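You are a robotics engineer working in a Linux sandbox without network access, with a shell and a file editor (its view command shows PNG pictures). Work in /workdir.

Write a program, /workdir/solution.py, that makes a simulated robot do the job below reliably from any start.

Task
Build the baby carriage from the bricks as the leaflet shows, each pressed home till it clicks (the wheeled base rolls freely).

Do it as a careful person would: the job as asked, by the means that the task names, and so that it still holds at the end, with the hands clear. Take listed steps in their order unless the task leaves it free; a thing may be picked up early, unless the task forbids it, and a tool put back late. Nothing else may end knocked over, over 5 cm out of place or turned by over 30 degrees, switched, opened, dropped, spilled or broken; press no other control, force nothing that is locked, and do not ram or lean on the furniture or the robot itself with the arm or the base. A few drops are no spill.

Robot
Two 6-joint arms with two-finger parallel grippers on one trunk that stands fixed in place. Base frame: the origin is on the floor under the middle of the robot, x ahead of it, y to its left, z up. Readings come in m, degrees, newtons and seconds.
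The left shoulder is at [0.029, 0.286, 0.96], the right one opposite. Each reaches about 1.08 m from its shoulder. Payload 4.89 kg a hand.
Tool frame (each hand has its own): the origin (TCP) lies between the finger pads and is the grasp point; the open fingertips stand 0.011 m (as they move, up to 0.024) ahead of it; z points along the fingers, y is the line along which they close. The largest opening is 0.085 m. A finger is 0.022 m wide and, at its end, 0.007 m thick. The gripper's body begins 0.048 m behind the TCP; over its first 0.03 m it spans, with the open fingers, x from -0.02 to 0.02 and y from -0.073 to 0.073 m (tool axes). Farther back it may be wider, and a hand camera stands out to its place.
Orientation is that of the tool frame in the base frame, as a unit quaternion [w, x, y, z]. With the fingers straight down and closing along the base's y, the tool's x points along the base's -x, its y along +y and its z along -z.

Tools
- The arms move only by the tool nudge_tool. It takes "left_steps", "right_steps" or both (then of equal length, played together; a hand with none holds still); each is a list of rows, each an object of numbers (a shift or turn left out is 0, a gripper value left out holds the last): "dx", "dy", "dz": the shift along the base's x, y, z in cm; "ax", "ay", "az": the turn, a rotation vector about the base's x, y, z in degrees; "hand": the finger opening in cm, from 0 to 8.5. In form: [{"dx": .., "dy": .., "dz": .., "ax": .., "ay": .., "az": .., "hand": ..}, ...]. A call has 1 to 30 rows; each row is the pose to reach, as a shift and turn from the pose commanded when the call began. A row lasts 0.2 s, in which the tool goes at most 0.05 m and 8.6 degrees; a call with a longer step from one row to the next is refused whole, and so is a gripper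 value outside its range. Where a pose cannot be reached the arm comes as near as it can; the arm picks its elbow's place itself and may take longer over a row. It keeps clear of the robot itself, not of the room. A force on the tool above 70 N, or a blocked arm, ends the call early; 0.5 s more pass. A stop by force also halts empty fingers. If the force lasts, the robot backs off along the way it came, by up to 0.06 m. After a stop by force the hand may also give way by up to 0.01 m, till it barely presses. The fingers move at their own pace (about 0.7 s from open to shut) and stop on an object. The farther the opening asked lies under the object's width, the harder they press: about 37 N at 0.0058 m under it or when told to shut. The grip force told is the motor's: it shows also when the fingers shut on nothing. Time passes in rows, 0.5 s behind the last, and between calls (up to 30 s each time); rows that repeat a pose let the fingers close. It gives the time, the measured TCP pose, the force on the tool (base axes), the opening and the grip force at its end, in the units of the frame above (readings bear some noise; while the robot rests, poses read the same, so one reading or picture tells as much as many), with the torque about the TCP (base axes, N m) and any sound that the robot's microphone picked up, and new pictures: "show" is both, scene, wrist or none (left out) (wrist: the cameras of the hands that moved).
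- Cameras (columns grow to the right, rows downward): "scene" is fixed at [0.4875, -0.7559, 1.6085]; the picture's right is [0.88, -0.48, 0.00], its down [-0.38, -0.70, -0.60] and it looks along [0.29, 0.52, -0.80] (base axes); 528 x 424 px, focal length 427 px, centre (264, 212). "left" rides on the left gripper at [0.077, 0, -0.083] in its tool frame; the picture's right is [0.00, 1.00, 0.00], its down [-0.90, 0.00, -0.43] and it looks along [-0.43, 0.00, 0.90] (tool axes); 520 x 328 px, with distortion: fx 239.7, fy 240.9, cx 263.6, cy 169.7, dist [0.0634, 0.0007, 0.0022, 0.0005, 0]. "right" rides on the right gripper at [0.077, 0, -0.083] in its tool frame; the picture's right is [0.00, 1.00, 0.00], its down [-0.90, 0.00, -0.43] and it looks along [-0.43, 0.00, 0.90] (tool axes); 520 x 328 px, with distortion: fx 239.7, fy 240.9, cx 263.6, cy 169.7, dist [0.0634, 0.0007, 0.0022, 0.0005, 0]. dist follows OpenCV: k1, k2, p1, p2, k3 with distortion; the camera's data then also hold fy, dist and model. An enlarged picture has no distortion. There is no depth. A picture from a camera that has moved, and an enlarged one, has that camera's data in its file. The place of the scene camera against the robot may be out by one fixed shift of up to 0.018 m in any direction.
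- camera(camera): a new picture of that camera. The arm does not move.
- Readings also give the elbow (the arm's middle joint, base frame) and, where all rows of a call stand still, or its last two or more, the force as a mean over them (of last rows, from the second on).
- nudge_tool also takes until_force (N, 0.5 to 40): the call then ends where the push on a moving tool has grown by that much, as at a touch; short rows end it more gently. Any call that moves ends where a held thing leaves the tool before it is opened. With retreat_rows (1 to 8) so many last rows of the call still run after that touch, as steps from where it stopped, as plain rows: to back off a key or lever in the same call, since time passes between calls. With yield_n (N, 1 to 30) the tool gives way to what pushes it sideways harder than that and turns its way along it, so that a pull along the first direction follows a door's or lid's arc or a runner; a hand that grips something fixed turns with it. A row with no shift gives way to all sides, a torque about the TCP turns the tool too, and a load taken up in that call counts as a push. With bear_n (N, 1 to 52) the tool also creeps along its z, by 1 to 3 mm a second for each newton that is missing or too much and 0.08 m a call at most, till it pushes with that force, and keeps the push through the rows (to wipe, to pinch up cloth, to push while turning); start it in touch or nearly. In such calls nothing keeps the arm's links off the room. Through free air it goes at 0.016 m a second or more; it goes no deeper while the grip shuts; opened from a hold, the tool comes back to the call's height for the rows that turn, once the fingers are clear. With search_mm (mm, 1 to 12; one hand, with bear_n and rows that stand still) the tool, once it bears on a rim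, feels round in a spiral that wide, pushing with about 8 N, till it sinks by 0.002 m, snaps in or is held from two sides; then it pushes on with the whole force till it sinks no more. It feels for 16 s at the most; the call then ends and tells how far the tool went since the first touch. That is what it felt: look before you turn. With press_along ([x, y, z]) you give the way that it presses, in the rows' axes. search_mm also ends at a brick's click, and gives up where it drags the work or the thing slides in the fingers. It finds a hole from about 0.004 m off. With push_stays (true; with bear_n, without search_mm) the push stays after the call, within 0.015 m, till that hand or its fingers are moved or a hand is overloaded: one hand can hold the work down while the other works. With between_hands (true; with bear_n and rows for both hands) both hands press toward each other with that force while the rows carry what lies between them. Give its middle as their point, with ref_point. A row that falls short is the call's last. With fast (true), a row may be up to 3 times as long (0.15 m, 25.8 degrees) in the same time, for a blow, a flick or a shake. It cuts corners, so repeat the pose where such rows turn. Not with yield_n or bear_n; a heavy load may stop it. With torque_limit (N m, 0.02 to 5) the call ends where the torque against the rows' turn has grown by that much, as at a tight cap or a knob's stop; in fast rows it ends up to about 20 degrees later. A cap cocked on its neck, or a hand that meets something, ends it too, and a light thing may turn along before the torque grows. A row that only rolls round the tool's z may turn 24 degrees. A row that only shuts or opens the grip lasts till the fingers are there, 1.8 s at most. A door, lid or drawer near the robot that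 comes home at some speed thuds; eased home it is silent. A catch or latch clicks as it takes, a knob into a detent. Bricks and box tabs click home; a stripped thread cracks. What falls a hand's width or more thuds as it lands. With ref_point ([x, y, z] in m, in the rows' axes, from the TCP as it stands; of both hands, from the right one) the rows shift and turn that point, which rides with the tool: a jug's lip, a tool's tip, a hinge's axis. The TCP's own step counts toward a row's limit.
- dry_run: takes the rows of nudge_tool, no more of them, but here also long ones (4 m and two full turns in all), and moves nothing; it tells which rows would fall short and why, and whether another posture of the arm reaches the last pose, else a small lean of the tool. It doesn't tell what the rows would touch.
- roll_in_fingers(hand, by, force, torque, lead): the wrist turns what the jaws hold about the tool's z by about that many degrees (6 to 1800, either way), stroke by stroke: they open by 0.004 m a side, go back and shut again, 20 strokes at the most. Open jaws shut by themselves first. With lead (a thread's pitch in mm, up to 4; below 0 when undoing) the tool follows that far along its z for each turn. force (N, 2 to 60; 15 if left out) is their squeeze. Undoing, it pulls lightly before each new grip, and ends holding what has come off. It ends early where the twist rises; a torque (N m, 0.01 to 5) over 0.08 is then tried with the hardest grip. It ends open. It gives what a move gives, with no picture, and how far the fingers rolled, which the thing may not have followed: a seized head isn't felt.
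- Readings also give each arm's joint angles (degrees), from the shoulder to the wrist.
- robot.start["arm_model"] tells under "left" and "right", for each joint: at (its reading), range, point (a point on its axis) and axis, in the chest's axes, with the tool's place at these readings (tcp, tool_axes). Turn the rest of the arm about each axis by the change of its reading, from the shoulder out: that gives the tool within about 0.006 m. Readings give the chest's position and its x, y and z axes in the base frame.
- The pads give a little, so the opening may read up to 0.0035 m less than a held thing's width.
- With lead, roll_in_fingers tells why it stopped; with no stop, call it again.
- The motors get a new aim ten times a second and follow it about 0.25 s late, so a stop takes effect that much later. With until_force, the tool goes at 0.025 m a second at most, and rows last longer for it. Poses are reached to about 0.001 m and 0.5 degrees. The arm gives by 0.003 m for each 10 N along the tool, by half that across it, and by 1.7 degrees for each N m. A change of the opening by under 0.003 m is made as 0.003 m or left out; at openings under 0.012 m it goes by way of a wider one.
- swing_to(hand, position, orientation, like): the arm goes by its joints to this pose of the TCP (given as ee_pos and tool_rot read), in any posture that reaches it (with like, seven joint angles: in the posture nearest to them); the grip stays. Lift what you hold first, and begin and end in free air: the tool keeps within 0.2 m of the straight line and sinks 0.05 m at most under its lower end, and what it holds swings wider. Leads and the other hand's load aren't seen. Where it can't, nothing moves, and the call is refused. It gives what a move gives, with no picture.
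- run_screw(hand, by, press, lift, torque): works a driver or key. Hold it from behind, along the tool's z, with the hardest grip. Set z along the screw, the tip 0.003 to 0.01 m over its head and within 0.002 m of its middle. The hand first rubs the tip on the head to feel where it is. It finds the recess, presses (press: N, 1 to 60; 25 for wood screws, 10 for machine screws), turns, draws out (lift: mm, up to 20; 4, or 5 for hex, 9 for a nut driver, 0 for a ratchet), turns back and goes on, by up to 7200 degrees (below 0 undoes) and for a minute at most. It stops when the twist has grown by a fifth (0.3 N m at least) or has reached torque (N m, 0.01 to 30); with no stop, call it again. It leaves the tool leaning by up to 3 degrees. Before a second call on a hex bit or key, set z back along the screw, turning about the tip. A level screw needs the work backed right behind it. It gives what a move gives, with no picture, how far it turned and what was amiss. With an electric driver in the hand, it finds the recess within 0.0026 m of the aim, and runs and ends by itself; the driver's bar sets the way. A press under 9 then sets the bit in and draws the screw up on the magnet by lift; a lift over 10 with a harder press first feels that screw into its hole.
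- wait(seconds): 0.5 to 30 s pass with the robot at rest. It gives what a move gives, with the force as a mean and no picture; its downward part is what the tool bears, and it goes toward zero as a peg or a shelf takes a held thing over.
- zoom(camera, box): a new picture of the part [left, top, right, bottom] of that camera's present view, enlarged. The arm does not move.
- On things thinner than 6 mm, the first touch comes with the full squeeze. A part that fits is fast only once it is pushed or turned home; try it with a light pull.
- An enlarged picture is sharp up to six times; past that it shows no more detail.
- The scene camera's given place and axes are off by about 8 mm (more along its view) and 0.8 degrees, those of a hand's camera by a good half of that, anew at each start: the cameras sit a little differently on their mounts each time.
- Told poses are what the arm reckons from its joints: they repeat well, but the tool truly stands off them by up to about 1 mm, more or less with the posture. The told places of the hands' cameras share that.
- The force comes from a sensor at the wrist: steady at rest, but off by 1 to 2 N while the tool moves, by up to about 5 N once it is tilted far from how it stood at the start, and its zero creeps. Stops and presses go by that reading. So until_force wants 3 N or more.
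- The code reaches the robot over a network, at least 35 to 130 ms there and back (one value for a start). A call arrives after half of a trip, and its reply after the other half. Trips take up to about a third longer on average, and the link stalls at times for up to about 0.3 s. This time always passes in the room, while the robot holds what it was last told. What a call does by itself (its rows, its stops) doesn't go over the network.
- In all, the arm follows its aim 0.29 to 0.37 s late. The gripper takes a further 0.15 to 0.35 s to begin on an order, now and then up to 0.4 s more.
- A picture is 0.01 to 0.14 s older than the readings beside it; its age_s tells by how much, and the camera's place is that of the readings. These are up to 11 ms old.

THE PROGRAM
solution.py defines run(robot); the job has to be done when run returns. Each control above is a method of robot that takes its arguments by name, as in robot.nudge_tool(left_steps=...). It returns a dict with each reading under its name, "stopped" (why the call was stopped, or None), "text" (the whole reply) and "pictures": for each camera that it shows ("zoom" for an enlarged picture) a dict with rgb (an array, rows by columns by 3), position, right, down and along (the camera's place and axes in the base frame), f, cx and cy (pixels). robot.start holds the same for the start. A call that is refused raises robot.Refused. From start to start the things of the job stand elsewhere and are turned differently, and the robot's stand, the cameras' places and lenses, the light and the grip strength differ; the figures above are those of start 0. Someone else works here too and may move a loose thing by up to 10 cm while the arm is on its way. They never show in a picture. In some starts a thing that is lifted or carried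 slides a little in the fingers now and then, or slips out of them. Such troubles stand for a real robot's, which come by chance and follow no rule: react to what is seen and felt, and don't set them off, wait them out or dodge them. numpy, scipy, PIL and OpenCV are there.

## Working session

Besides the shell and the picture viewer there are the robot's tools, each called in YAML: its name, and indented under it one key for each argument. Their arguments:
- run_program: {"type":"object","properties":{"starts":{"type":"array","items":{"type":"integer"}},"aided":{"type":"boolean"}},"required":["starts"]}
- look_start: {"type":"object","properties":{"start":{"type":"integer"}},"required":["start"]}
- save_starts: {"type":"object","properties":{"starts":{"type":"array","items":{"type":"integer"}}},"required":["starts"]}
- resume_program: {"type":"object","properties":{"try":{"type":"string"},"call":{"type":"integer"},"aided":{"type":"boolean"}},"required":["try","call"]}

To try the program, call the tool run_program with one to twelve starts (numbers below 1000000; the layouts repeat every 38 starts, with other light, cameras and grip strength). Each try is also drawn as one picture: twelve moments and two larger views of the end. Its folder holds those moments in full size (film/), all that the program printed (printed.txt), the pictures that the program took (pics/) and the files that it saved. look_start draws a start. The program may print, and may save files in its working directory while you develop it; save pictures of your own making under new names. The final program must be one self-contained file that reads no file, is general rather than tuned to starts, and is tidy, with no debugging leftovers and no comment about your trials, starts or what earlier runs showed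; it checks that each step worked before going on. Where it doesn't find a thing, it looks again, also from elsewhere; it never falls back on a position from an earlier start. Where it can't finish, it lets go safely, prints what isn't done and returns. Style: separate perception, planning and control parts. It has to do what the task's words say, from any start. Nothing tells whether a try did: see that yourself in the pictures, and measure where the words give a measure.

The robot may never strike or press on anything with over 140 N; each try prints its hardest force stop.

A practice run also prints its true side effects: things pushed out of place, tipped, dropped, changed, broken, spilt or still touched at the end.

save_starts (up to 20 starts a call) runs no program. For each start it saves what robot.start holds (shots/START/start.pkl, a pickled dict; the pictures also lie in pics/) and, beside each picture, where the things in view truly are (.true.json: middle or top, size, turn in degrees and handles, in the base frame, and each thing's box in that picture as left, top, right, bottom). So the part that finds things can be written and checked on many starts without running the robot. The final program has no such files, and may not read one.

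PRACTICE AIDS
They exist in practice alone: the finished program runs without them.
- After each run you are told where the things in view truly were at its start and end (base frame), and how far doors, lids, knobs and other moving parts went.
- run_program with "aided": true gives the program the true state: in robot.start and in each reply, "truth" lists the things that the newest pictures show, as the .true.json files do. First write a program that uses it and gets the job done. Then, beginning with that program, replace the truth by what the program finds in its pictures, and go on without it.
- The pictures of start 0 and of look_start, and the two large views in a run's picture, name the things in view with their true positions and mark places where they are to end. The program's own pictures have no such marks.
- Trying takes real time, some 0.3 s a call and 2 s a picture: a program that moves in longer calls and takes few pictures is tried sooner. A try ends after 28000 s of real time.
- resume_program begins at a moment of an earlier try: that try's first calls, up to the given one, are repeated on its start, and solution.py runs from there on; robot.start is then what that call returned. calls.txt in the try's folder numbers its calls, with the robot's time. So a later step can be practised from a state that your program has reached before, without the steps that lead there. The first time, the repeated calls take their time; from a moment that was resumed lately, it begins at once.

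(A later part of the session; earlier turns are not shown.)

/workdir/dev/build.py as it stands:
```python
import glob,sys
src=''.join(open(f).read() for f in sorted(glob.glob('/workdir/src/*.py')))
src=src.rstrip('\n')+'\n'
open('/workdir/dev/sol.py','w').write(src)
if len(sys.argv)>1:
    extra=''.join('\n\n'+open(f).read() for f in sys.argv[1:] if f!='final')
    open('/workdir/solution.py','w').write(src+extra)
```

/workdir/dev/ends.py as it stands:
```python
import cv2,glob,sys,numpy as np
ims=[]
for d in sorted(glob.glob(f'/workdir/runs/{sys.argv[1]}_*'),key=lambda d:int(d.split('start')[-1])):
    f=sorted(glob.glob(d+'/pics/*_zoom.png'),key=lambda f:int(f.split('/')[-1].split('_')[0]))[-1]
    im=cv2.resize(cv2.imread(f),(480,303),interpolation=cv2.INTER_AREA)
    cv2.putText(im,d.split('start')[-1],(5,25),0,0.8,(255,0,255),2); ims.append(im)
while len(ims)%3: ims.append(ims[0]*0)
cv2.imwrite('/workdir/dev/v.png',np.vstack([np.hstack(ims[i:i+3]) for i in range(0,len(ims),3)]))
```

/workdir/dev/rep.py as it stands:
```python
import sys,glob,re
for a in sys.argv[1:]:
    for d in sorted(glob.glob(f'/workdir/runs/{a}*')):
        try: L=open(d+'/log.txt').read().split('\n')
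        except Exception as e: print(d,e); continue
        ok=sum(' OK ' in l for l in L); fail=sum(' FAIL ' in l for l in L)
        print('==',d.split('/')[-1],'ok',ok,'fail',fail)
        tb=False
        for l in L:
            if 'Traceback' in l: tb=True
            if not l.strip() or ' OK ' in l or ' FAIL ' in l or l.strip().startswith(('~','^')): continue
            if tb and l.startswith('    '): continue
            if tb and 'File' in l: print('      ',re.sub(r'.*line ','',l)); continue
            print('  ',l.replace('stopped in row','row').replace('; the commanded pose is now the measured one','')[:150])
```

run_program:
  starts: [127,128,129,130,131,132,133,134,135,136,137,138]
  aided: true

```text
start 127: the program ran to its end; ended at 933 s after 658 calls; force stops 0; side effects: none; picture: runs/039_start127/film.png
truly, at the start (base frame, m): grey wheeled base middle [0.873, 0.053, 0.758], turned 76.0 degrees; red two-by-two brick middle [0.865, -0.13, 0.752], turned 121.0 degrees; red two-by-two brick middle [0.694, -0.391, 0.752], turned -164.0 degrees; orange round brick middle [0.683, 0.474, 0.752], turned -85.0 degrees; white two-by-six building plate middle [0.708, -0.134, 0.745], turned -11.0 degrees; blue two-by-four brick middle [0.615, 0.424, 0.752], turned -43.0 degrees; blue two-by-four brick middle [0.741, -0.248, 0.752], turned -42.0 degrees; light blue two-by-two brick middle [0.845, 0.509, 0.752], turned 101.0 degrees; yellow two-by-four brick middle [0.744, 0.19, 0.752], turned -34.0 degrees; light blue two-by-two brick middle [0.622, -0.242, 0.752], turned 72.0 degrees; pink two-by-two building plate middle [0.866, 0.265, 0.745], turned -151.0 degrees; red two-by-two brick middle [0.747, 0.264, 0.752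], turned 84.0 degrees; light green two-by-four brick middle [0.704, 0.353, 0.752], turned 179.0 degrees; red two-by-two brick middle [0.842, -0.225, 0.752], turned 148.0 degrees; light green two-by-three brick middle [0.885, 0.344, 0.752], turned -45.0 degrees; light green two-by-two sloped brick middle [0.633, -0.411, 0.752], turned -98.0 degrees
truly, at the end (base frame, m): grey wheeled base middle [0.758, -0.004, 0.758], turned 76.0 degrees; red two-by-two brick middle [0.747, -0.051, 0.867], turned -14.0 degrees; red two-by-two brick middle [0.769, 0.043, 0.784], turned -104.0 degrees; orange round brick middle [0.743, -0.066, 0.784], turned 166.0 degrees; white two-by-six building plate middle [0.762, 0.012, 0.797], turned 76.0 degrees; blue two-by-four brick middle [0.77, 0.043, 0.809], turned 76.0 degrees; blue two-by-four brick middle [0.754, -0.019, 0.809], turned -104.0 degrees; light blue two-by-two brick middle [0.751, -0.035, 0.829], turned -14.0 degrees; yellow two-by-four brick middle [0.762, 0.012, 0.829], turned 76.0 degrees; light blue two-by-two brick middle [0.774, 0.058, 0.829], turned 166.0 degrees; pink two-by-two building plate middle [0.758, -0.004, 0.841], turned 76.0 degrees; red two-by-two brick middle [0.754, -0.019, 0.784], turned -14.0 degrees; light green two-by-four brick middle [0.77, 0.043, 0.848], turned -104.0 degrees; red two-by-two brick middle [0.751, -0.035, 0.848], turned 76.0 degrees; light green two-by-three brick middle [0.764, 0.019, 0.867], turned 76.0 degrees; light green two-by-two sloped brick middle [0.774, 0.058, 0.867], turned 76.0 degrees

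start 128: the program ran to its end; ended at 921 s after 559 calls; force stops 0; side effects: none; picture: runs/039_start128/film.png
truly, at the start (base frame, m): grey wheeled base middle [0.871, 0.049, 0.758], turned -94.0 degrees; red two-by-two brick middle [0.744, -0.42, 0.752], turned 160.0 degrees; red two-by-two brick middle [0.772, 0.141, 0.752], turned -17.0 degrees; orange round brick middle [0.77, 0.217, 0.752], turned 137.0 degrees; white two-by-six building plate middle [0.679, -0.337, 0.745], turned -86.0 degrees; blue two-by-four brick middle [0.733, 0.348, 0.752], turned -44.0 degrees; blue two-by-four brick middle [0.761, -0.118, 0.752], turned -9.0 degrees; light blue two-by-two brick middle [0.708, 0.185, 0.752], turned -58.0 degrees; yellow two-by-four brick middle [0.932, 0.433, 0.752], turned 147.0 degrees; light blue two-by-two brick middle [0.807, -0.172, 0.752], turned 179.0 degrees; pink two-by-two building plate middle [0.69, 0.044, 0.745], turned -59.0 degrees; red two-by-two brick middle [0.769, 0.456, 0.752], turned -41.0 degrees; light green two-by-four brick middle [0.634, 0.227, 0.752], turned -114.0 degrees; red two-by-two brick middle [0.934, -0.102, 0.752], turned -56.0 degrees; light green two-by-three brick middle [0.815, 0.294, 0.752], turned 75.0 degrees; light green two-by-two sloped brick middle [0.708, -0.251, 0.752], turned -125.0 degrees
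truly, at the end (base frame, m): grey wheeled base middle [0.76, -0.003, 0.758], turned -104.0 degrees; red two-by-two brick middle [0.772, 0.043, 0.784], turned -104.0 degrees; red two-by-two brick middle [0.756, -0.019, 0.784], turned -104.0 degrees; orange round brick middle [0.744, -0.065, 0.784], turned 76.0 degrees; white two-by-six building plate middle [0.764, 0.012, 0.797], turned 76.0 degrees; blue two-by-four brick middle [0.756, -0.019, 0.809], turned -104.0 degrees; blue two-by-four brick middle [0.772, 0.043, 0.809], turned 76.0 degrees; light blue two-by-two brick middle [0.776, 0.059, 0.829], turned -14.0 degrees; yellow two-by-four brick middle [0.764, 0.012, 0.829], turned -104.0 degrees; light blue two-by-two brick middle [0.752, -0.034, 0.829], turned 76.0 degrees; pink two-by-two building plate middle [0.76, -0.003, 0.841], turned -14.0 degrees; red two-by-two brick middle [0.753, -0.034, 0.848], turned 166.0 degrees; light green two-by-four brick middle [0.772, 0.043, 0.848], turned -104.0 degrees; red two-by-two brick middle [0.749, -0.05, 0.867], turned 166.0 degrees; light green two-by-three brick middle [0.767, 0.02, 0.867], turned 76.0 degrees; light green two-by-two sloped brick middle [0.776, 0.059, 0.867], turned 76.0 degrees

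start 129: the program ran to its end; ended at 953 s after 585 calls; force stops 0; side effects: none; picture: runs/039_start129/film.png
truly, at the start (base frame, m): grey wheeled base middle [0.75, -0.03, 0.758], turned -158.0 degrees; red two-by-two brick middle [0.783, -0.212, 0.752], turned 97.0 degrees; red two-by-two brick middle [0.957, -0.002, 0.752], turned 63.0 degrees; orange round brick middle [0.845, 0.081, 0.752], turned -129.0 degrees; white two-by-six building plate middle [0.903, -0.094, 0.745], turned 83.0 degrees; blue two-by-four brick middle [0.927, 0.366, 0.752], turned 41.0 degrees; blue two-by-four brick middle [0.928, -0.192, 0.752], turned 24.0 degrees; light blue two-by-two brick middle [0.721, 0.204, 0.752], turned -1.0 degrees; yellow two-by-four brick middle [0.824, 0.433, 0.752], turned -61.0 degrees; light blue two-by-two brick middle [0.937, -0.348, 0.752], turned 61.0 degrees; pink two-by-two building plate middle [0.855, 0.283, 0.745], turned 143.0 degrees; red two-by-two brick middle [0.821, 0.554, 0.752], turned 150.0 degrees; light green two-by-four brick middle [0.701, 0.416, 0.752], turned 73.0 degrees; red two-by-two brick middle [0.909, 0.098, 0.752], turned -120.0 degrees; light green two-by-three brick middle [0.972, 0.143, 0.752], turned 61.0 degrees; light green two-by-two sloped brick middle [0.688, -0.183, 0.752], turned 158.0 degrees
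truly, at the end (base frame, m): grey wheeled base middle [0.762, -0.018, 0.758], turned -119.0 degrees; red two-by-two brick middle [0.754, -0.032, 0.784], turned -29.0 degrees; red two-by-two brick middle [0.747, -0.047, 0.848], turned 151.0 degrees; orange round brick middle [0.731, -0.074, 0.784], turned 151.0 degrees; white two-by-six building plate middle [0.77, -0.004, 0.797], turned 61.0 degrees; blue two-by-four brick middle [0.754, -0.032, 0.809], turned -119.0 degrees; blue two-by-four brick middle [0.785, 0.024, 0.809], turned 61.0 degrees; light blue two-by-two brick middle [0.747, -0.046, 0.829], turned -119.0 degrees; yellow two-by-four brick middle [0.77, -0.004, 0.829], turned 61.0 degrees; light blue two-by-two brick middle [0.793, 0.038, 0.829], turned 151.0 degrees; pink two-by-two building plate middle [0.762, -0.018, 0.841], turned 62.0 degrees; red two-by-two brick middle [0.785, 0.024, 0.784], turned 151.0 degrees; light green two-by-four brick middle [0.785, 0.024, 0.848], turned 61.0 degrees; red two-by-two brick middle [0.739, -0.061, 0.867], turned 152.0 degrees; light green two-by-three brick middle [0.774, 0.003, 0.867], turned -119.0 degrees; light green two-by-two sloped brick middle [0.793, 0.038, 0.867], turned 61.0 degrees

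start 130: the program ran to its end; ended at 901 s after 590 calls; force stops 0; side effects: none; picture: runs/039_start130/film.png
truly, at the start (base frame, m): grey wheeled base middle [0.901, -0.148, 0.758], turned 93.0 degrees; red two-by-two brick middle [0.71, -0.364, 0.752], turned -175.0 degrees; red two-by-two brick middle [0.709, -0.309, 0.752], turned -89.0 degrees; orange round brick middle [0.732, 0.281, 0.752], turned -23.0 degrees; white two-by-six building plate middle [0.684, -0.165, 0.745], turned 68.0 degrees; blue two-by-four brick middle [0.64, 0.15, 0.752], turned 107.0 degrees; blue two-by-four brick middle [0.79, -0.124, 0.752], turned 25.0 degrees; light blue two-by-two brick middle [0.883, 0.058, 0.752], turned -82.0 degrees; yellow two-by-four brick middle [0.923, 0.175, 0.752], turned 172.0 degrees; light blue two-by-two brick middle [0.682, -0.521, 0.752], turned 109.0 degrees; pink two-by-two building plate middle [0.81, 0.176, 0.745], turned 56.0 degrees; red two-by-two brick middle [0.887, -0.019, 0.752], turned 124.0 degrees; light green two-by-four brick middle [0.728, 0.036, 0.752], turned 34.0 degrees; red two-by-two brick middle [0.912, -0.268, 0.752], turned -155.0 degrees; light green two-by-three brick middle [0.784, -0.054, 0.752], turned -37.0 degrees; light green two-by-two sloped brick middle [0.864, -0.404, 0.752], turned -90.0 degrees
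truly, at the end (base frame, m): grey wheeled base middle [0.718, -0.001, 0.758], turned 45.0 degrees; red two-by-two brick middle [0.706, -0.012, 0.784], turned 135.0 degrees; red two-by-two brick middle [0.752, 0.033, 0.784], turned -45.0 degrees; orange round brick middle [0.672, -0.046, 0.784], turned 135.0 degrees; white two-by-six building plate middle [0.729, 0.01, 0.797], turned 45.0 degrees; blue two-by-four brick middle [0.752, 0.033, 0.809], turned -135.0 degrees; blue two-by-four brick middle [0.707, -0.012, 0.809], turned -135.0 degrees; light blue two-by-two brick middle [0.763, 0.044, 0.829], turned -45.0 degrees; yellow two-by-four brick middle [0.729, 0.01, 0.829], turned -135.0 degrees; light blue two-by-two brick middle [0.695, -0.024, 0.829], turned -45.0 degrees; pink two-by-two building plate middle [0.718, -0.001, 0.841], turned -45.0 degrees; red two-by-two brick middle [0.684, -0.035, 0.867], turned -45.0 degrees; light green two-by-four brick middle [0.752, 0.033, 0.848], turned 45.0 degrees; red two-by-two brick middle [0.695, -0.024, 0.848], turned 45.0 degrees; light green two-by-three brick middle [0.735, 0.016, 0.867], turned -135.0 degrees; light green two-by-two sloped brick middle [0.763, 0.044, 0.867], turned 45.0 degrees

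start 131: the program ran to its end; ended at 932 s after 654 calls; force stops 0; side effects: none; picture: runs/039_start131/film.png
truly, at the start (base frame, m): grey wheeled base middle [0.719, 0.12, 0.758], turned -4.0 degrees; red two-by-two brick middle [0.692, -0.237, 0.752], turned 129.0 degrees; red two-by-two brick middle [0.945, -0.085, 0.752], turned -151.0 degrees; orange round brick middle [0.606, 0.25, 0.752], turned -20.0 degrees; white two-by-six building plate middle [0.846, -0.115, 0.745], turned -10.0 degrees; blue two-by-four brick middle [0.976, 0.409, 0.752], turned -101.0 degrees; blue two-by-four brick middle [0.698, 0.005, 0.752], turned -115.0 degrees; light blue two-by-two brick middle [0.708, 0.312, 0.752], turned -55.0 degrees; yellow two-by-four brick middle [0.92, 0.016, 0.752], turned -109.0 degrees; light blue two-by-two brick middle [0.846, -0.026, 0.752], turned -128.0 degrees; pink two-by-two building plate middle [0.912, 0.29, 0.745], turned -62.0 degrees; red two-by-two brick middle [0.827, 0.263, 0.752], turned -93.0 degrees; light green two-by-four brick middle [0.673, 0.377, 0.752], turned -165.0 degrees; red two-by-two brick middle [0.683, -0.162, 0.752], turned 108.0 degrees; light green two-by-three brick middle [0.949, 0.132, 0.752], turned 146.0 degrees; light green two-by-two sloped brick middle [0.65, -0.332, 0.752], turned -7.0 degrees
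truly, at the end (base frame, m): grey wheeled base middle [0.739, 0.078, 0.758], turned -44.0 degrees; red two-by-two brick middle [0.763, 0.056, 0.848], turned 47.0 degrees; red two-by-two brick middle [0.775, 0.045, 0.867], turned 136.0 degrees; orange round brick middle [0.786, 0.034, 0.784], turned -44.0 degrees; white two-by-six building plate middle [0.728, 0.089, 0.797], turned 136.0 degrees; blue two-by-four brick middle [0.705, 0.111, 0.81], turned -44.0 degrees; blue two-by-four brick middle [0.751, 0.067, 0.809], turned 136.0 degrees; light blue two-by-two brick middle [0.763, 0.056, 0.828], turned -134.0 degrees; yellow two-by-four brick middle [0.728, 0.089, 0.829], turned -44.0 degrees; light blue two-by-two brick middle [0.693, 0.122, 0.829], turned -44.0 degrees; pink two-by-two building plate middle [0.74, 0.078, 0.841], turned -133.0 degrees; red two-by-two brick middle [0.751, 0.067, 0.784], turned -134.0 degrees; light green two-by-four brick middle [0.705, 0.111, 0.848], turned -44.0 degrees; red two-by-two brick middle [0.705, 0.111, 0.784], turned -134.0 degrees; light green two-by-three brick middle [0.722, 0.094, 0.867], turned -44.0 degrees; light green two-by-two sloped brick middle [0.693, 0.122, 0.867], turned 136.0 degrees

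start 132: the program ran to its end; ended at 1019 s after 644 calls; force stops 0; side effects: none; picture: runs/039_start132/film.png
truly, at the start (base frame, m): grey wheeled base middle [0.714, -0.176, 0.758], turned -37.0 degrees; red two-by-two brick middle [0.882, -0.376, 0.752], turned 124.0 degrees; red two-by-two brick middle [0.739, 0.05, 0.752], turned -108.0 degrees; orange round brick middle [0.716, -0.024, 0.752], turned 159.0 degrees; white two-by-six building plate middle [0.864, -0.198, 0.745], turned 51.0 degrees; blue two-by-four brick middle [0.704, 0.12, 0.752], turned -5.0 degrees; blue two-by-four brick middle [0.768, -0.522, 0.752], turned 21.0 degrees; light blue two-by-two brick middle [0.73, 0.249, 0.752], turned -52.0 degrees; yellow two-by-four brick middle [0.89, -0.029, 0.752], turned 130.0 degrees; light blue two-by-two brick middle [0.679, -0.431, 0.752], turned 1.0 degrees; pink two-by-two building plate middle [0.661, 0.394, 0.745], turned -51.0 degrees; red two-by-two brick middle [0.858, 0.381, 0.752], turned 58.0 degrees; light green two-by-four brick middle [0.973, 0.32, 0.752], turned -1.0 degrees; red two-by-two brick middle [0.77, -0.38, 0.752], turned 42.0 degrees; light green two-by-three brick middle [0.741, 0.323, 0.752], turned 176.0 degrees; light green two-by-two sloped brick middle [0.663, -0.565, 0.752], turned 138.0 degrees
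truly, at the end (base frame, m): grey wheeled base middle [0.701, -0.118, 0.758], turned -120.0 degrees; red two-by-two brick middle [0.677, -0.16, 0.867], turned -29.0 degrees; red two-by-two brick middle [0.693, -0.132, 0.784], turned 151.0 degrees; orange round brick middle [0.669, -0.174, 0.784], turned 60.0 degrees; white two-by-six building plate middle [0.709, -0.104, 0.797], turned 61.0 degrees; blue two-by-four brick middle [0.693, -0.132, 0.809], turned -119.0 degrees; blue two-by-four brick middle [0.724, -0.076, 0.81], turned 60.0 degrees; light blue two-by-two brick middle [0.732, -0.062, 0.829], turned -30.0 degrees; yellow two-by-four brick middle [0.709, -0.104, 0.829], turned -119.0 degrees; light blue two-by-two brick middle [0.685, -0.146, 0.828], turned -119.0 degrees; pink two-by-two building plate middle [0.701, -0.118, 0.842], turned 150.0 degrees; red two-by-two brick middle [0.724, -0.076, 0.784], turned 150.0 degrees; light green two-by-four brick middle [0.724, -0.076, 0.848], turned 60.0 degrees; red two-by-two brick middle [0.685, -0.146, 0.848], turned -29.0 degrees; light green two-by-three brick middle [0.713, -0.097, 0.867], turned -120.0 degrees; light green two-by-two sloped brick middle [0.732, -0.063, 0.867], turned 61.0 degrees

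start 133: the program ran to its end; ended at 838 s after 554 calls; force stops 0; side effects: none; picture: runs/039_start133/film.png
truly, at the start (base frame, m): grey wheeled base middle [0.706, -0.03, 0.758], turned 106.0 degrees; red two-by-two brick middle [0.945, -0.213, 0.752], turned 23.0 degrees; red two-by-two brick middle [0.638, -0.157, 0.752], turned -53.0 degrees; orange round brick middle [0.814, 0.014, 0.752], turned 75.0 degrees; white two-by-six building plate middle [0.661, -0.557, 0.745], turned 114.0 degrees; blue two-by-four brick middle [0.827, 0.134, 0.752], turned -34.0 degrees; blue two-by-four brick middle [0.714, -0.199, 0.752], turned -91.0 degrees; light blue two-by-two brick middle [0.717, 0.341, 0.752], turned -44.0 degrees; yellow two-by-four brick middle [0.9, -0.138, 0.752], turned -39.0 degrees; light blue two-by-two brick middle [0.924, -0.303, 0.752], turned 58.0 degrees; pink two-by-two building plate middle [0.655, 0.115, 0.745], turned 59.0 degrees; red two-by-two brick middle [0.683, 0.198, 0.752], turned -86.0 degrees; light green two-by-four brick middle [0.826, 0.305, 0.752], turned -13.0 degrees; red two-by-two brick middle [0.841, -0.238, 0.752], turned -41.0 degrees; light green two-by-three brick middle [0.928, 0.091, 0.752], turned -57.0 degrees; light green two-by-two sloped brick middle [0.671, -0.308, 0.752], turned -91.0 degrees
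truly, at the end (base frame, m): grey wheeled base middle [0.704, -0.029, 0.758], turned 106.0 degrees; red two-by-two brick middle [0.718, -0.075, 0.867], turned -74.0 degrees; red two-by-two brick middle [0.691, 0.017, 0.784], turned 106.0 degrees; orange round brick middle [0.722, -0.09, 0.784], turned 16.0 degrees; white two-by-six building plate middle [0.7, -0.014, 0.796], turned -74.0 degrees; blue two-by-four brick middle [0.709, -0.044, 0.809], turned -74.0 degrees; blue two-by-four brick middle [0.691, 0.017, 0.809], turned -74.0 degrees; light blue two-by-two brick middle [0.714, -0.06, 0.828], turned -164.0 degrees; yellow two-by-four brick middle [0.7, -0.014, 0.829], turned 106.0 degrees; light blue two-by-two brick middle [0.687, 0.033, 0.829], turned -164.0 degrees; pink two-by-two building plate middle [0.705, -0.029, 0.842], turned 16.0 degrees; red two-by-two brick middle [0.709, -0.044, 0.784], turned -164.0 degrees; light green two-by-four brick middle [0.691, 0.017, 0.848], turned 106.0 degrees; red two-by-two brick middle [0.714, -0.06, 0.848], turned -74.0 degrees; light green two-by-three brick middle [0.698, -0.006, 0.867], turned 106.0 degrees; light green two-by-two sloped brick middle [0.687, 0.033, 0.867], turned 106.0 degrees

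start 134: the program ran to its end; ended at 799 s after 494 calls; force stops 0; side effects: none; picture: runs/039_start134/film.png
truly, at the start (base frame, m): grey wheeled base middle [0.783, 0.053, 0.758], turned -18.0 degrees; red two-by-two brick middle [0.75, -0.463, 0.752], turned 108.0 degrees; red two-by-two brick middle [0.629, 0.124, 0.752], turned 2.0 degrees; orange round brick middle [0.846, 0.375, 0.752], turned 106.0 degrees; white two-by-six building plate middle [0.727, -0.35, 0.745], turned -84.0 degrees; blue two-by-four brick middle [0.886, 0.495, 0.752], turned -168.0 degrees; blue two-by-four brick middle [0.86, -0.108, 0.752], turned -171.0 degrees; light blue two-by-two brick middle [0.962, 0.394, 0.752], turned -25.0 degrees; yellow two-by-four brick middle [0.84, 0.218, 0.752], turned -178.0 degrees; light blue two-by-two brick middle [0.671, -0.172, 0.752], turned -54.0 degrees; pink two-by-two building plate middle [0.816, 0.159, 0.745], turned 96.0 degrees; red two-by-two brick middle [0.891, 0.301, 0.752], turned -75.0 degrees; light green two-by-four brick middle [0.672, 0.293, 0.752], turned -82.0 degrees; red two-by-two brick middle [0.771, -0.136, 0.752], turned 12.0 degrees; light green two-by-three brick middle [0.81, 0.295, 0.752], turned 6.0 degrees; light green two-by-two sloped brick middle [0.729, -0.258, 0.752], turned -85.0 degrees
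truly, at the end (base frame, m): grey wheeled base middle [0.763, 0.06, 0.758], turned -60.0 degrees; red two-by-two brick middle [0.779, 0.033, 0.848], turned 30.0 degrees; red two-by-two brick middle [0.739, 0.102, 0.784], turned 120.0 degrees; orange round brick middle [0.795, 0.005, 0.784], turned 30.0 degrees; white two-by-six building plate middle [0.755, 0.074, 0.796], turned 120.0 degrees; blue two-by-four brick middle [0.771, 0.046, 0.809], turned 120.0 degrees; blue two-by-four brick middle [0.739, 0.102, 0.809], turned -60.0 degrees; light blue two-by-two brick middle [0.731, 0.116, 0.829], turned 120.0 degrees; yellow two-by-four brick middle [0.755, 0.074, 0.829], turned -60.0 degrees; light blue two-by-two brick middle [0.779, 0.033, 0.828], turned -150.0 degrees; pink two-by-two building plate middle [0.763, 0.06, 0.842], turned 30.0 degrees; red two-by-two brick middle [0.787, 0.019, 0.867], turned -150.0 degrees; light green two-by-four brick middle [0.739, 0.102, 0.848], turned 120.0 degrees; red two-by-two brick middle [0.771, 0.046, 0.784], turned -60.0 degrees; light green two-by-three brick middle [0.751, 0.081, 0.867], turned 120.0 degrees; light green two-by-two sloped brick middle [0.731, 0.116, 0.867], turned 120.0 degrees

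start 135: the program ran to its end; ended at 883 s after 541 calls; force stops 0; side effects: none; picture: runs/039_start135/film.png
truly, at the start (base frame, m): grey wheeled base middle [0.934, -0.088, 0.758], turned 57.0 degrees; red two-by-two brick middle [0.76, -0.303, 0.752], turned -141.0 degrees; red two-by-two brick middle [0.719, -0.455, 0.752], turned -44.0 degrees; orange round brick middle [0.859, 0.368, 0.752], turned 18.0 degrees; white two-by-six building plate middle [0.772, -0.208, 0.745], turned 47.0 degrees; blue two-by-four brick middle [0.948, 0.391, 0.752], turned 89.0 degrees; blue two-by-four brick middle [0.662, -0.179, 0.752], turned 92.0 degrees; light blue two-by-two brick middle [0.742, 0.034, 0.752], turned 23.0 degrees; yellow two-by-four brick middle [0.654, 0.011, 0.752], turned 9.0 degrees; light blue two-by-two brick middle [0.641, -0.264, 0.752], turned 56.0 degrees; pink two-by-two building plate middle [0.837, 0.051, 0.745], turned -134.0 degrees; red two-by-two brick middle [0.671, 0.386, 0.752], turned 80.0 degrees; light green two-by-four brick middle [0.742, 0.169, 0.752], turned -58.0 degrees; red two-by-two brick middle [0.681, -0.518, 0.752], turned -120.0 degrees; light green two-by-three brick middle [0.766, 0.253, 0.752], turned 179.0 degrees; light green two-by-two sloped brick middle [0.833, -0.386, 0.752], turned 168.0 degrees
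truly, at the end (base frame, m): grey wheeled base middle [0.757, -0.053, 0.758], turned 60.0 degrees; red two-by-two brick middle [0.734, -0.095, 0.867], turned 61.0 degrees; red two-by-two brick middle [0.742, -0.081, 0.848], turned -120.0 degrees; orange round brick middle [0.726, -0.109, 0.784], turned -120.0 degrees; white two-by-six building plate middle [0.765, -0.039, 0.797], turned 60.0 degrees; blue two-by-four brick middle [0.781, -0.011, 0.809], turned 60.0 degrees; blue two-by-four brick middle [0.75, -0.067, 0.809], turned -120.0 degrees; light blue two-by-two brick middle [0.742, -0.081, 0.829], turned -120.0 degrees; yellow two-by-four brick middle [0.766, -0.039, 0.829], turned 60.0 degrees; light blue two-by-two brick middle [0.789, 0.003, 0.829], turned 150.0 degrees; pink two-by-two building plate middle [0.758, -0.053, 0.842], turned 60.0 degrees; red two-by-two brick middle [0.781, -0.011, 0.784], turned 150.0 degrees; light green two-by-four brick middle [0.781, -0.011, 0.848], turned 60.0 degrees; red two-by-two brick middle [0.749, -0.067, 0.784], turned 150.0 degrees; light green two-by-three brick middle [0.77, -0.032, 0.867], turned -120.0 degrees; light green two-by-two sloped brick middle [0.789, 0.003, 0.867], turned 61.0 degrees

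start 136: the program ran to its end; ended at 747 s after 480 calls; force stops 0; side effects: none; picture: runs/039_start136/film.png
truly, at the start (base frame, m): grey wheeled base middle [0.658, 0.037, 0.758], turned -107.0 degrees; red two-by-two brick middle [0.84, -0.213, 0.752], turned -44.0 degrees; red two-by-two brick middle [0.807, -0.124, 0.752], turned -82.0 degrees; orange round brick middle [0.726, 0.197, 0.752], turned 176.0 degrees; white two-by-six building plate middle [0.765, -0.419, 0.745], turned 35.0 degrees; blue two-by-four brick middle [0.954, -0.1, 0.752], turned 79.0 degrees; blue two-by-four brick middle [0.721, -0.254, 0.752], turned 124.0 degrees; light blue two-by-two brick middle [0.895, 0.165, 0.752], turned 151.0 degrees; yellow two-by-four brick middle [0.867, -0.046, 0.752], turned 90.0 degrees; light blue two-by-two brick middle [0.63, -0.168, 0.752], turned 10.0 degrees; pink two-by-two building plate middle [0.816, 0.045, 0.745], turned 165.0 degrees; red two-by-two brick middle [0.818, 0.241, 0.752], turned 129.0 degrees; light green two-by-four brick middle [0.727, 0.278, 0.752], turned 89.0 degrees; red two-by-two brick middle [0.634, -0.344, 0.752], turned 20.0 degrees; light green two-by-three brick middle [0.769, -0.021, 0.752], turned 80.0 degrees; light green two-by-two sloped brick middle [0.747, -0.136, 0.752], turned 99.0 degrees
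truly, at the end (base frame, m): grey wheeled base middle [0.658, 0.039, 0.758], turned -106.0 degrees; red two-by-two brick middle [0.65, 0.008, 0.848], turned 164.0 degrees; red two-by-two brick middle [0.654, 0.024, 0.784], turned 164.0 degrees; orange round brick middle [0.641, -0.022, 0.784], turned 74.0 degrees; white two-by-six building plate middle [0.663, 0.055, 0.797], turned 74.0 degrees; blue two-by-four brick middle [0.672, 0.085, 0.809], turned 74.0 degrees; blue two-by-four brick middle [0.654, 0.024, 0.809], turned 74.0 degrees; light blue two-by-two brick middle [0.677, 0.101, 0.829], turned -106.0 degrees; yellow two-by-four brick middle [0.663, 0.055, 0.829], turned 74.0 degrees; light blue two-by-two brick middle [0.65, 0.009, 0.829], turned -106.0 degrees; pink two-by-two building plate middle [0.659, 0.039, 0.841], turned 74.0 degrees; red two-by-two brick middle [0.646, -0.007, 0.867], turned -16.0 degrees; light green two-by-four brick middle [0.672, 0.085, 0.848], turned -106.0 degrees; red two-by-two brick middle [0.672, 0.085, 0.784], turned 74.0 degrees; light green two-by-three brick middle [0.666, 0.062, 0.867], turned 74.0 degrees; light green two-by-two sloped brick middle [0.677, 0.1, 0.867], turned 74.0 degrees

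start 137: the program ran to its end; ended at 994 s after 641 calls; force stops 0; side effects: none; picture: runs/039_start137/film.png
truly, at the start (base frame, m): grey wheeled base middle [0.915, -0.088, 0.758], turned 3.0 degrees; red two-by-two brick middle [0.875, 0.005, 0.752], turned -147.0 degrees; red two-by-two brick middle [0.667, 0.018, 0.752], turned 165.0 degrees; orange round brick middle [0.728, 0.043, 0.752], turned -42.0 degrees; white two-by-six building plate middle [0.885, -0.215, 0.745], turned 75.0 degrees; blue two-by-four brick middle [0.947, 0.127, 0.752], turned 0.0 degrees; blue two-by-four brick middle [0.774, -0.468, 0.752], turned -78.0 degrees; light blue two-by-two brick middle [0.66, 0.313, 0.752], turned 58.0 degrees; yellow two-by-four brick middle [0.819, 0.152, 0.752], turned -149.0 degrees; light blue two-by-two brick middle [0.718, -0.14, 0.752], turned 0.0 degrees; pink two-by-two building plate middle [0.925, 0.352, 0.745], turned 52.0 degrees; red two-by-two brick middle [0.733, 0.124, 0.752], turned -95.0 degrees; light green two-by-four brick middle [1.02, 0.209, 0.752], turned 1.0 degrees; red two-by-two brick middle [0.921, -0.39, 0.752], turned 32.0 degrees; light green two-by-three brick middle [0.79, 0.283, 0.752], turned -70.0 degrees; light green two-by-two sloped brick middle [0.79, -0.38, 0.752], turned 10.0 degrees
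truly, at the end (base frame, m): grey wheeled base middle [0.759, -0.057, 0.758], turned 44.0 degrees; red two-by-two brick middle [0.725, -0.091, 0.867], turned -136.0 degrees; red two-by-two brick middle [0.794, -0.024, 0.784], turned -136.0 degrees; orange round brick middle [0.713, -0.102, 0.784], turned -136.0 degrees; white two-by-six building plate middle [0.771, -0.046, 0.797], turned 44.0 degrees; blue two-by-four brick middle [0.794, -0.024, 0.809], turned 44.0 degrees; blue two-by-four brick middle [0.748, -0.068, 0.809], turned -136.0 degrees; light blue two-by-two brick middle [0.806, -0.013, 0.829], turned 134.0 degrees; yellow two-by-four brick middle [0.771, -0.046, 0.829], turned -136.0 degrees; light blue two-by-two brick middle [0.737, -0.08, 0.829], turned -136.0 degrees; pink two-by-two building plate middle [0.76, -0.057, 0.841], turned -46.0 degrees; red two-by-two brick middle [0.748, -0.068, 0.784], turned 134.0 degrees; light green two-by-four brick middle [0.794, -0.024, 0.848], turned 44.0 degrees; red two-by-two brick middle [0.737, -0.08, 0.848], turned -136.0 degrees; light green two-by-three brick middle [0.777, -0.041, 0.867], turned 44.0 degrees; light green two-by-two sloped brick middle [0.806, -0.013, 0.867], turned 44.0 degrees

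start 138: the program ran to its end; ended at 881 s after 582 calls; force stops 0; side effects: none; picture: runs/039_start138/film.png
truly, at the start (base frame, m): grey wheeled base middle [0.922, -0.014, 0.758], turned 146.0 degrees; red two-by-two brick middle [0.895, -0.177, 0.752], turned 32.0 degrees; red two-by-two brick middle [0.696, 0.036, 0.752], turned -125.0 degrees; orange round brick middle [0.764, 0.01, 0.752], turned 30.0 degrees; white two-by-six building plate middle [0.669, -0.251, 0.745], turned -91.0 degrees; blue two-by-four brick middle [0.862, 0.439, 0.752], turned -117.0 degrees; blue two-by-four brick middle [0.764, -0.29, 0.752], turned -113.0 degrees; light blue two-by-two brick middle [0.76, 0.076, 0.752], turned -13.0 degrees; yellow two-by-four brick middle [0.779, -0.087, 0.752], turned 50.0 degrees; light blue two-by-two brick middle [0.882, -0.25, 0.752], turned -124.0 degrees; pink two-by-two building plate middle [0.873, 0.244, 0.745], turned -18.0 degrees; red two-by-two brick middle [1.005, 0.255, 0.752], turned 100.0 degrees; light green two-by-four brick middle [0.872, 0.172, 0.752], turned 99.0 degrees; red two-by-two brick middle [0.702, -0.118, 0.752], turned -107.0 degrees; light green two-by-three brick middle [0.791, 0.146, 0.752], turned -70.0 degrees; light green two-by-two sloped brick middle [0.764, -0.174, 0.752], turned 12.0 degrees
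truly, at the end (base frame, m): grey wheeled base middle [0.761, -0.041, 0.758], turned 76.0 degrees; red two-by-two brick middle [0.754, -0.072, 0.848], turned -104.0 degrees; red two-by-two brick middle [0.758, -0.056, 0.784], turned 166.0 degrees; orange round brick middle [0.746, -0.103, 0.784], turned -14.0 degrees; white two-by-six building plate middle [0.765, -0.025, 0.797], turned -104.0 degrees; blue two-by-four brick middle [0.758, -0.056, 0.809], turned 76.0 degrees; blue two-by-four brick middle [0.773, 0.006, 0.809], turned -104.0 degrees; light blue two-by-two brick middle [0.777, 0.021, 0.829], turned 166.0 degrees; yellow two-by-four brick middle [0.766, -0.025, 0.829], turned -104.0 degrees; light blue two-by-two brick middle [0.754, -0.072, 0.829], turned 166.0 degrees; pink two-by-two building plate middle [0.762, -0.041, 0.842], turned 166.0 degrees; red two-by-two brick middle [0.75, -0.087, 0.867], turned -14.0 degrees; light green two-by-four brick middle [0.773, 0.006, 0.848], turned -104.0 degrees; red two-by-two brick middle [0.773, 0.006, 0.784], turned -104.0 degrees; light green two-by-three brick middle [0.768, -0.017, 0.867], turned 76.0 degrees; light green two-by-two sloped brick middle [0.777, 0.021, 0.867], turned 76.0 degrees
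```

```bash
cd /workdir && python3 dev/rep.py 039 && python3 dev/ends.py 039
```

```text
== 039_start127 ok 17 fail 4
    121.5 #59 v26 moving the wheeled base
    153.4 #74 v28 moving the white 2x6 plate
    727.7 #517 v100      offset [ 2.12 -0.28  2.54  0.09 -0.27 -0.4 ] held [-2.71  1.29 -0.45]
    738.1 #526 v101      offset [-2.34 -0.12  6.45  0.33  8.4  -1.01] held [-3.46 -2.59  8.26]
    753.2 #539 v104      offset [-0.24  0.61  4.36  0.33  0.15 -0.25] held [-3.08 -2.98  8.  ]
    754.4 #541 v105      offset [-0.08  0.68  8.02  0.41  0.3   0.09] held [-3.15 -2.74  8.1 ]
    761.1 #546 v107 trouble: the green 2x2 slope has slid in the fingers
    922.0 #652 v126      offset [ 0.36  0.17  3.2  -0.17  0.16 -0.18] held [-0.37  0.17 -0.12]
    932.5 #658 v127 built 17 joints 17 cpu 100 mem 321
== 039_start128 ok 17 fail 1
    130.6 #59 v26 moving the wheeled base
    163.9 #74 v28 moving the pink 2x2 plate
    282.0 #143 v39 trouble: the fingers did not close on the red 2x2 brick
    398.1 #223 v53 moving the blue 2x4 brick
    739.9 #439 v89 trouble: the green 2x2 slope slipped out of the fingers
    772.4 #462 v94 moving the red 2x2 brick
    893.6 #540 v108      offset [0.34 0.5  3.76 0.18 0.56 0.23] held [-0.11 -0.87 -0.78]
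    895.1 #542 v109      offset [0.24 0.57 6.57 0.32 0.71 0.22] held [-0.18 -1.08 -0.88]
    921.0 #559 v112 built 17 joints 17 cpu 97 mem 323
== 039_start129 ok 17 fail 0
    127.7 #59 v26 moving the wheeled base
    153.9 #73 v28 moving the red 2x2 brick
    304.0 #165 v43 trouble: the fingers did not close on the white 2x6 plate
    307.1 #167 v44 moving the white 2x6 plate
    566.3 #346 v72 trouble: the light blue 2x2 brick slipped out of the fingers
    722.9 #443 v89 moving the green 2x3 brick
    952.8 #585 v113 built 17 joints 17 cpu 95 mem 321
== 039_start130 ok 17 fail 1
    115.2 #57 v25 looking for: red 2x2 brick
    132.5 #67 v30    stray red 2x2 brick 5 at [ 710.57 -363.96  749.46] fit [ 709.78 -364.    749.32] lean 1 low -0.1 score 0.35
    132.5 #67 v30 moving the green 2x4 brick
    164.6 #83 v33 moving the wheeled base
    211.1 #106 v36 trouble: the fingers did not close on the orange round brick
    245.5 #128 v40 pressing again on the orange round brick
    260.3 #134 v40   thumb True
    705.0 #455 v96 moving the red 2x2 brick
    757.5 #492 v102      offset [-0.45 -0.22  3.57 -0.3   0.23  0.64] held [-7.2  -0.32 -0.35]
    758.7 #494 v103      offset [-0.28 -0.68  6.87  0.1   0.17  0.33] held [-7.4  -1.2  -0.29]
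    774.8 #508 v106 moving the green 2x3 slope
    901.3 #590 v119 built 17 joints 17 cpu 105 mem 380
== 039_start131 ok 17 fail 3
    118.0 #59 v26 moving the wheeled base
    332.7 #225 v53 moving the blue 2x4 brick
    392.6 #268 v60 moving the yellow 2x4 brick
    656.5 #459 v91 moving the green 2x3 brick
    750.9 #521 v101 moving the red 2x2 brick
    876.5 #606 v115      offset [ 0.65  0.11  3.63 -0.04  0.04 -0.26] held [ 1.15 -0.42 -0.23]
    877.8 #608 v116      offset [ 0.66  0.03  6.98 -0.11 -0.   -0.29] held [ 0.8  -0.51 -0.31]
    900.0 #629 v120      offset [ 0.29 -0.21  3.59  0.03  0.09 -0.09] held [ 0.77 -0.53 -0.22]
    909.2 #637 v121      offset [ 0.43  0.11  6.47 -0.38 -0.15 -0.25] held [ 0.99 -0.83  0.55]
    932.5 #654 v124 built 17 joints 17 cpu 95 mem 322
== 039_start132 ok 17 fail 5
    120.3 #57 v25 moving the orange round brick
    143.1 #67 v26 trouble: the orange round brick slipped out of the fingers
    151.0 #71 v28 moving the wheeled base
    232.6 #115 v35 trouble: the fingers did not close on the red 2x2 brick
    439.4 #265 v60 moving the yellow 2x4 brick
    628.8 #387 v80 trouble: the red 2x2 brick slipped out of the fingers
    741.2 #464 v94 moving the green 2x2 slope
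    841.2 #529 v104      offset [-0.36  0.67  2.91 -0.12 -0.03  0.21] held [-9.14  0.29 -0.14]
    851.2 #537 v105      offset [-0.15  0.63  6.07 -0.09 -0.27  0.02] held [-9.03 -3.5  -0.08]
    869.6 #552 v108      offset [-0.59 -0.27  3.11 -0.2  -0.13 -0.05] held [-8.63 -3.88  0.2 ]
    878.1 #559 v109      offset [-0.62 -0.17  7.16 -0.26 -0.19 -0.13] held [-8.67 -3.81 -0.27]
    897.0 #574 v112 moving the green 2x3 slope
   1000.4 #633 v122      offset [-0.04 -0.05  3.79 -0.2   0.19 -0.26] held [ 2.06 -1.82 -1.  ]
   1018.5 #644 v123 built 17 joints 17 cpu 100 mem 322
== 039_start133 ok 17 fail 0
    283.3 #173 v44 trouble: the fingers did not close on the blue 2x4 brick
    588.0 #383 v81 moving the green 2x3 brick
    736.3 #489 v98 moving the green 2x3 slope
    837.9 #554 v108 built 17 joints 17 cpu 86 mem 322
== 039_start134 ok 17 fail 0
    127.9 #57 v25 moving the wheeled base
    799.4 #494 v101 built 17 joints 17 cpu 88 mem 316
== 039_start135 ok 17 fail 1
    117.8 #57 v25 moving the light blue 2x2 brick
    146.4 #73 v28 moving the wheeled base
    356.3 #208 v51      offset [ 0.27  0.08 -0.43  0.02  0.33  0.21] held [-0.34 -0.46  0.51]
    682.4 #422 v86 moving the green 2x2 slope
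    883.1 #541 v104 built 17 joints 17 cpu 84 mem 325
== 039_start136 ok 17 fail 0
    257.5 #144 v42 trouble: the blue 2x4 brick is not where it was
    291.5 #169 v47 moving the blue 2x4 brick
    746.9 #480 v100 built 17 joints 17 cpu 86 mem 327
== 039_start137 ok 17 fail 3
    115.0 #57 v25 moving the light blue 2x2 brick
    141.8 #73 v28 moving the wheeled base
    164.5 #82 v29 trouble: the wheeled base slipped out of the fingers
    171.3 #86 v31 moving the wheeled base
    287.7 #164 v45 trouble: the red 2x2 brick is not in the fingers as it should be
    406.9 #249 v60 moving the blue 2x4 brick
    532.9 #336 v74 moving the red 2x2 brick
    660.7 #418 v88 moving the green 2x4 brick
    743.3 #472 v97 trouble: the green 2x3 brick is not in the fingers as it should be
    833.5 #533 v108      offset [ 1.05 -3.23  4.08  0.19  0.03 -0.35] held [-2.19  3.87  2.47]
    834.8 #535 v109      offset [ 1.45 -3.08  7.8   0.31  0.11 -0.43] held [-2.82  4.36  2.61]
    851.4 #549 v112      offset [1.1  0.52 4.14 0.13 0.85 0.62] held [-2.61  3.58  3.42]
    852.6 #551 v113      offset [0.83 0.54 8.2  0.11 1.42 0.59] held [-2.73  3.76  4.04]
    872.5 #567 v116      offset [ 0.01  0.02  1.26 -0.05 -0.32  0.19] held [-2.6   3.52  4.02]
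    994.0 #641 v129 built 17 joints 17 cpu 107 mem 323
== 039_start138 ok 17 fail 0
    111.7 #57 v25 moving the orange round brick
    136.1 #71 v27 moving the red 2x2 brick
    157.7 #85 v29 moving the yellow 2x4 brick
    183.5 #101 v32 moving the wheeled base
    214.3 #116 v34 moving the green 2x2 slope
    748.8 #493 v96 moving the red 2x2 brick
    881.5 #582 v111 built 17 joints 17 cpu 89 mem 320
```

View /workdir/dev/v.png

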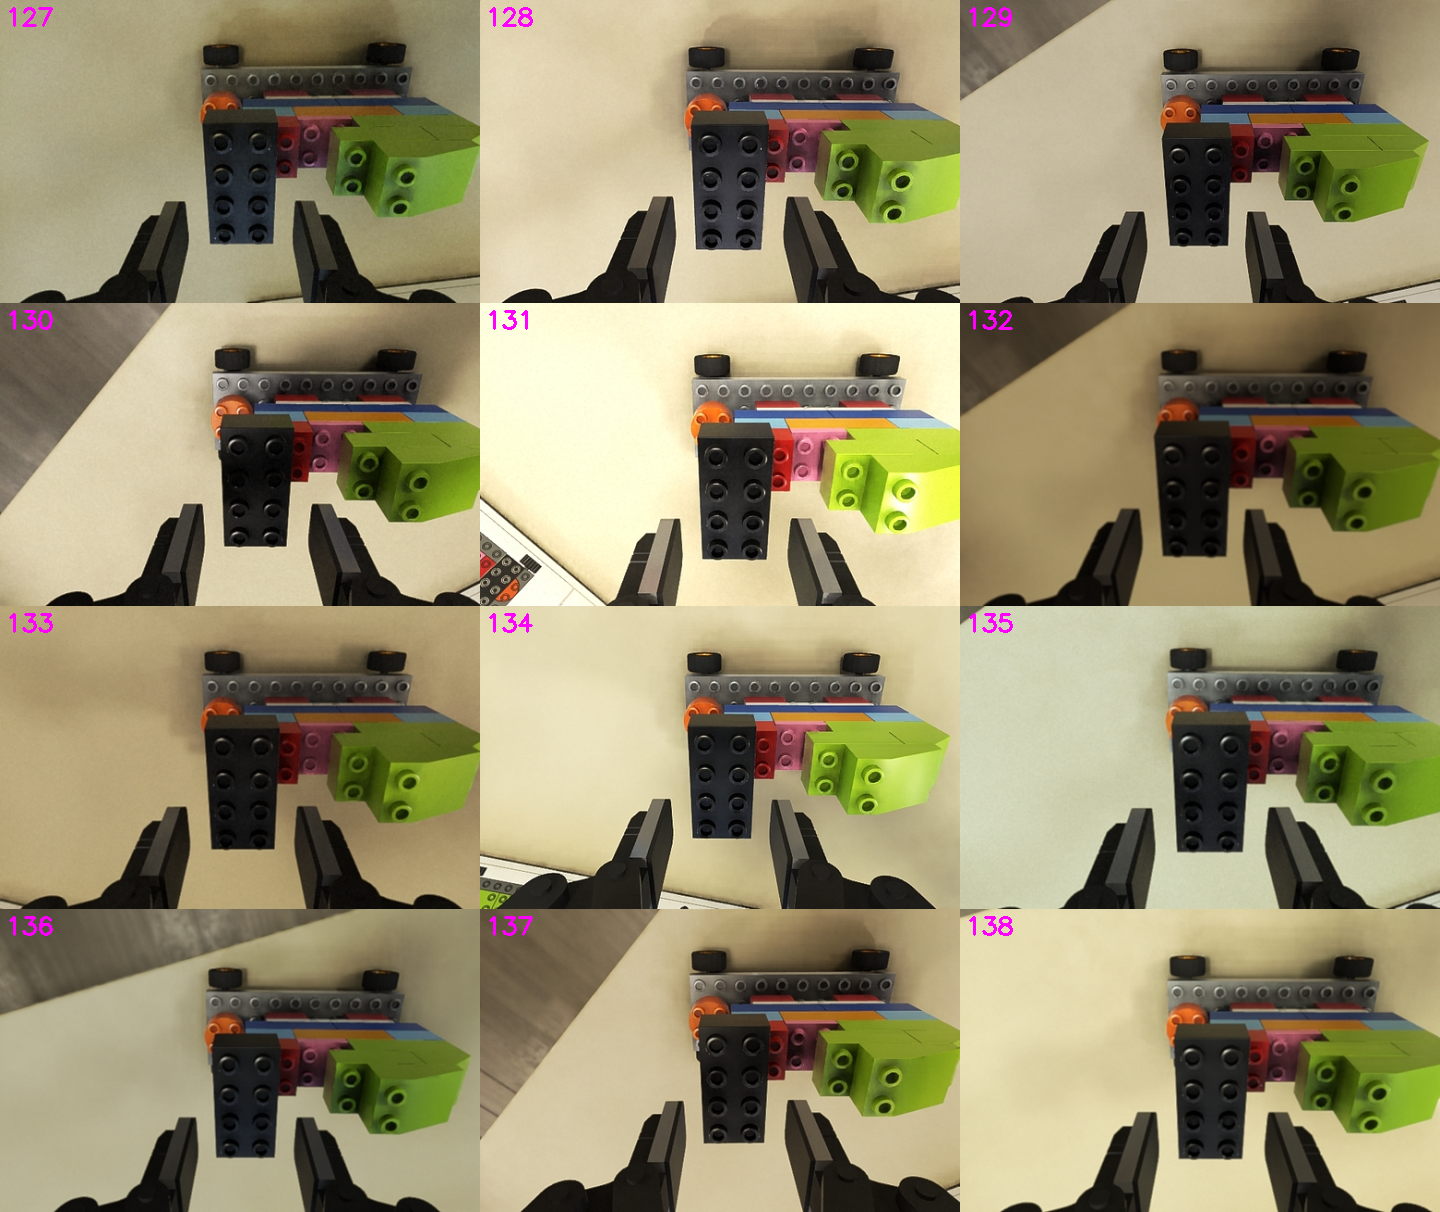

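```bash
cd /workdir && python3 dev/build.py final && cp solution.py final_v2.py && python3 -m py_compile solution.py && wc -l solution.py && awk 'length>120' solution.py | wc -l && grep -n -i "truth\|open(\|pickle\|imwrite\|np.load\|trial\|debug\|TODO\|earlier\|sleep" solution.py; echo ---; grep -n "#" solution.py | grep -v "====" ; echo ---; grep -n "print(" solution.py
```

```text
2601 solution.py
0
---
20:# Geometry
160:# The model: parts, leaflet and hand
380:# The leaflet is a card on a wedge.  Its frame is at the middle of its foot, with x pointing behind it.
426:# Perception: fitting wireframes to pictures
429:# How far a fit may move a thing: along three axes, then about them.
646:# Perception: finding parts and the leaflet
649:# The stretch of (redness, blueness) that each colour covers, with the table's colour at zero.
1060:# Perception: a part that has fallen and may lie any way up
1068:# The rounds of a search: the size of its steps, and how many poses it keeps.
1198:# Planning: what the arms reach
1301:# Planning: grips, places and routes
1308:USUAL_TABLE_HEIGHT = 0.74  # only where the cameras begin to look; the table is then measured and felt
1309:# The turn, tilt and distance of each look at the brick that a camera is checked on.
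1324:        self.loose = []  # the parts that stand upright on the table
1325:        self.strays = []  # the parts that are known to lie otherwise
1873:# Control: one arm
1884:# A picture that no fit can make sense of counts as trouble, too.
1895:        self.joints = 0  # those heard to click home while this arm moved, less those heard to pop loose
1988:# Control: the job
2012:        self.working = None  # the arm that is at work
2013:        self.held = None  # the part in its hand, posed in the tool frame
2014:        self.origin = None  # where that part came from
2015:        self.focus = None  # the place on the table that the work last dealt with
2022:    # --- moving about ---------------------------------------------------------
2047:    # --- getting to know the scene --------------------------------------------
2176:    # --- handling parts -------------------------------------------------------
2297:            scene.strays = [part]  # its old place stays barred, for it may have lain on something
2366:    # --- building -------------------------------------------------------------
2436:            arm.level_with(tool)  # first, so as not to come down on the edge of a neighbour
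2538:    # --- the whole job --------------------------------------------------------
---
2163:            print("looking for:", ", ".join(kind.name for kind in scene.missing()))
2280:        print(f"moving the {part.kind.name}")
2295:            print(f"standing up the {part.kind.name}")
2314:        print(f"drawing the {part.kind.name} aside")
2333:        print("shifting the carriage")
2491:        print(f"pressing again on the {slot.kind.name}")
2565:                print("trouble:", trouble)
2597:        print("giving up:", trouble)
2601:    print("not done: " + "; ".join(left) if left else "the carriage is built")
```

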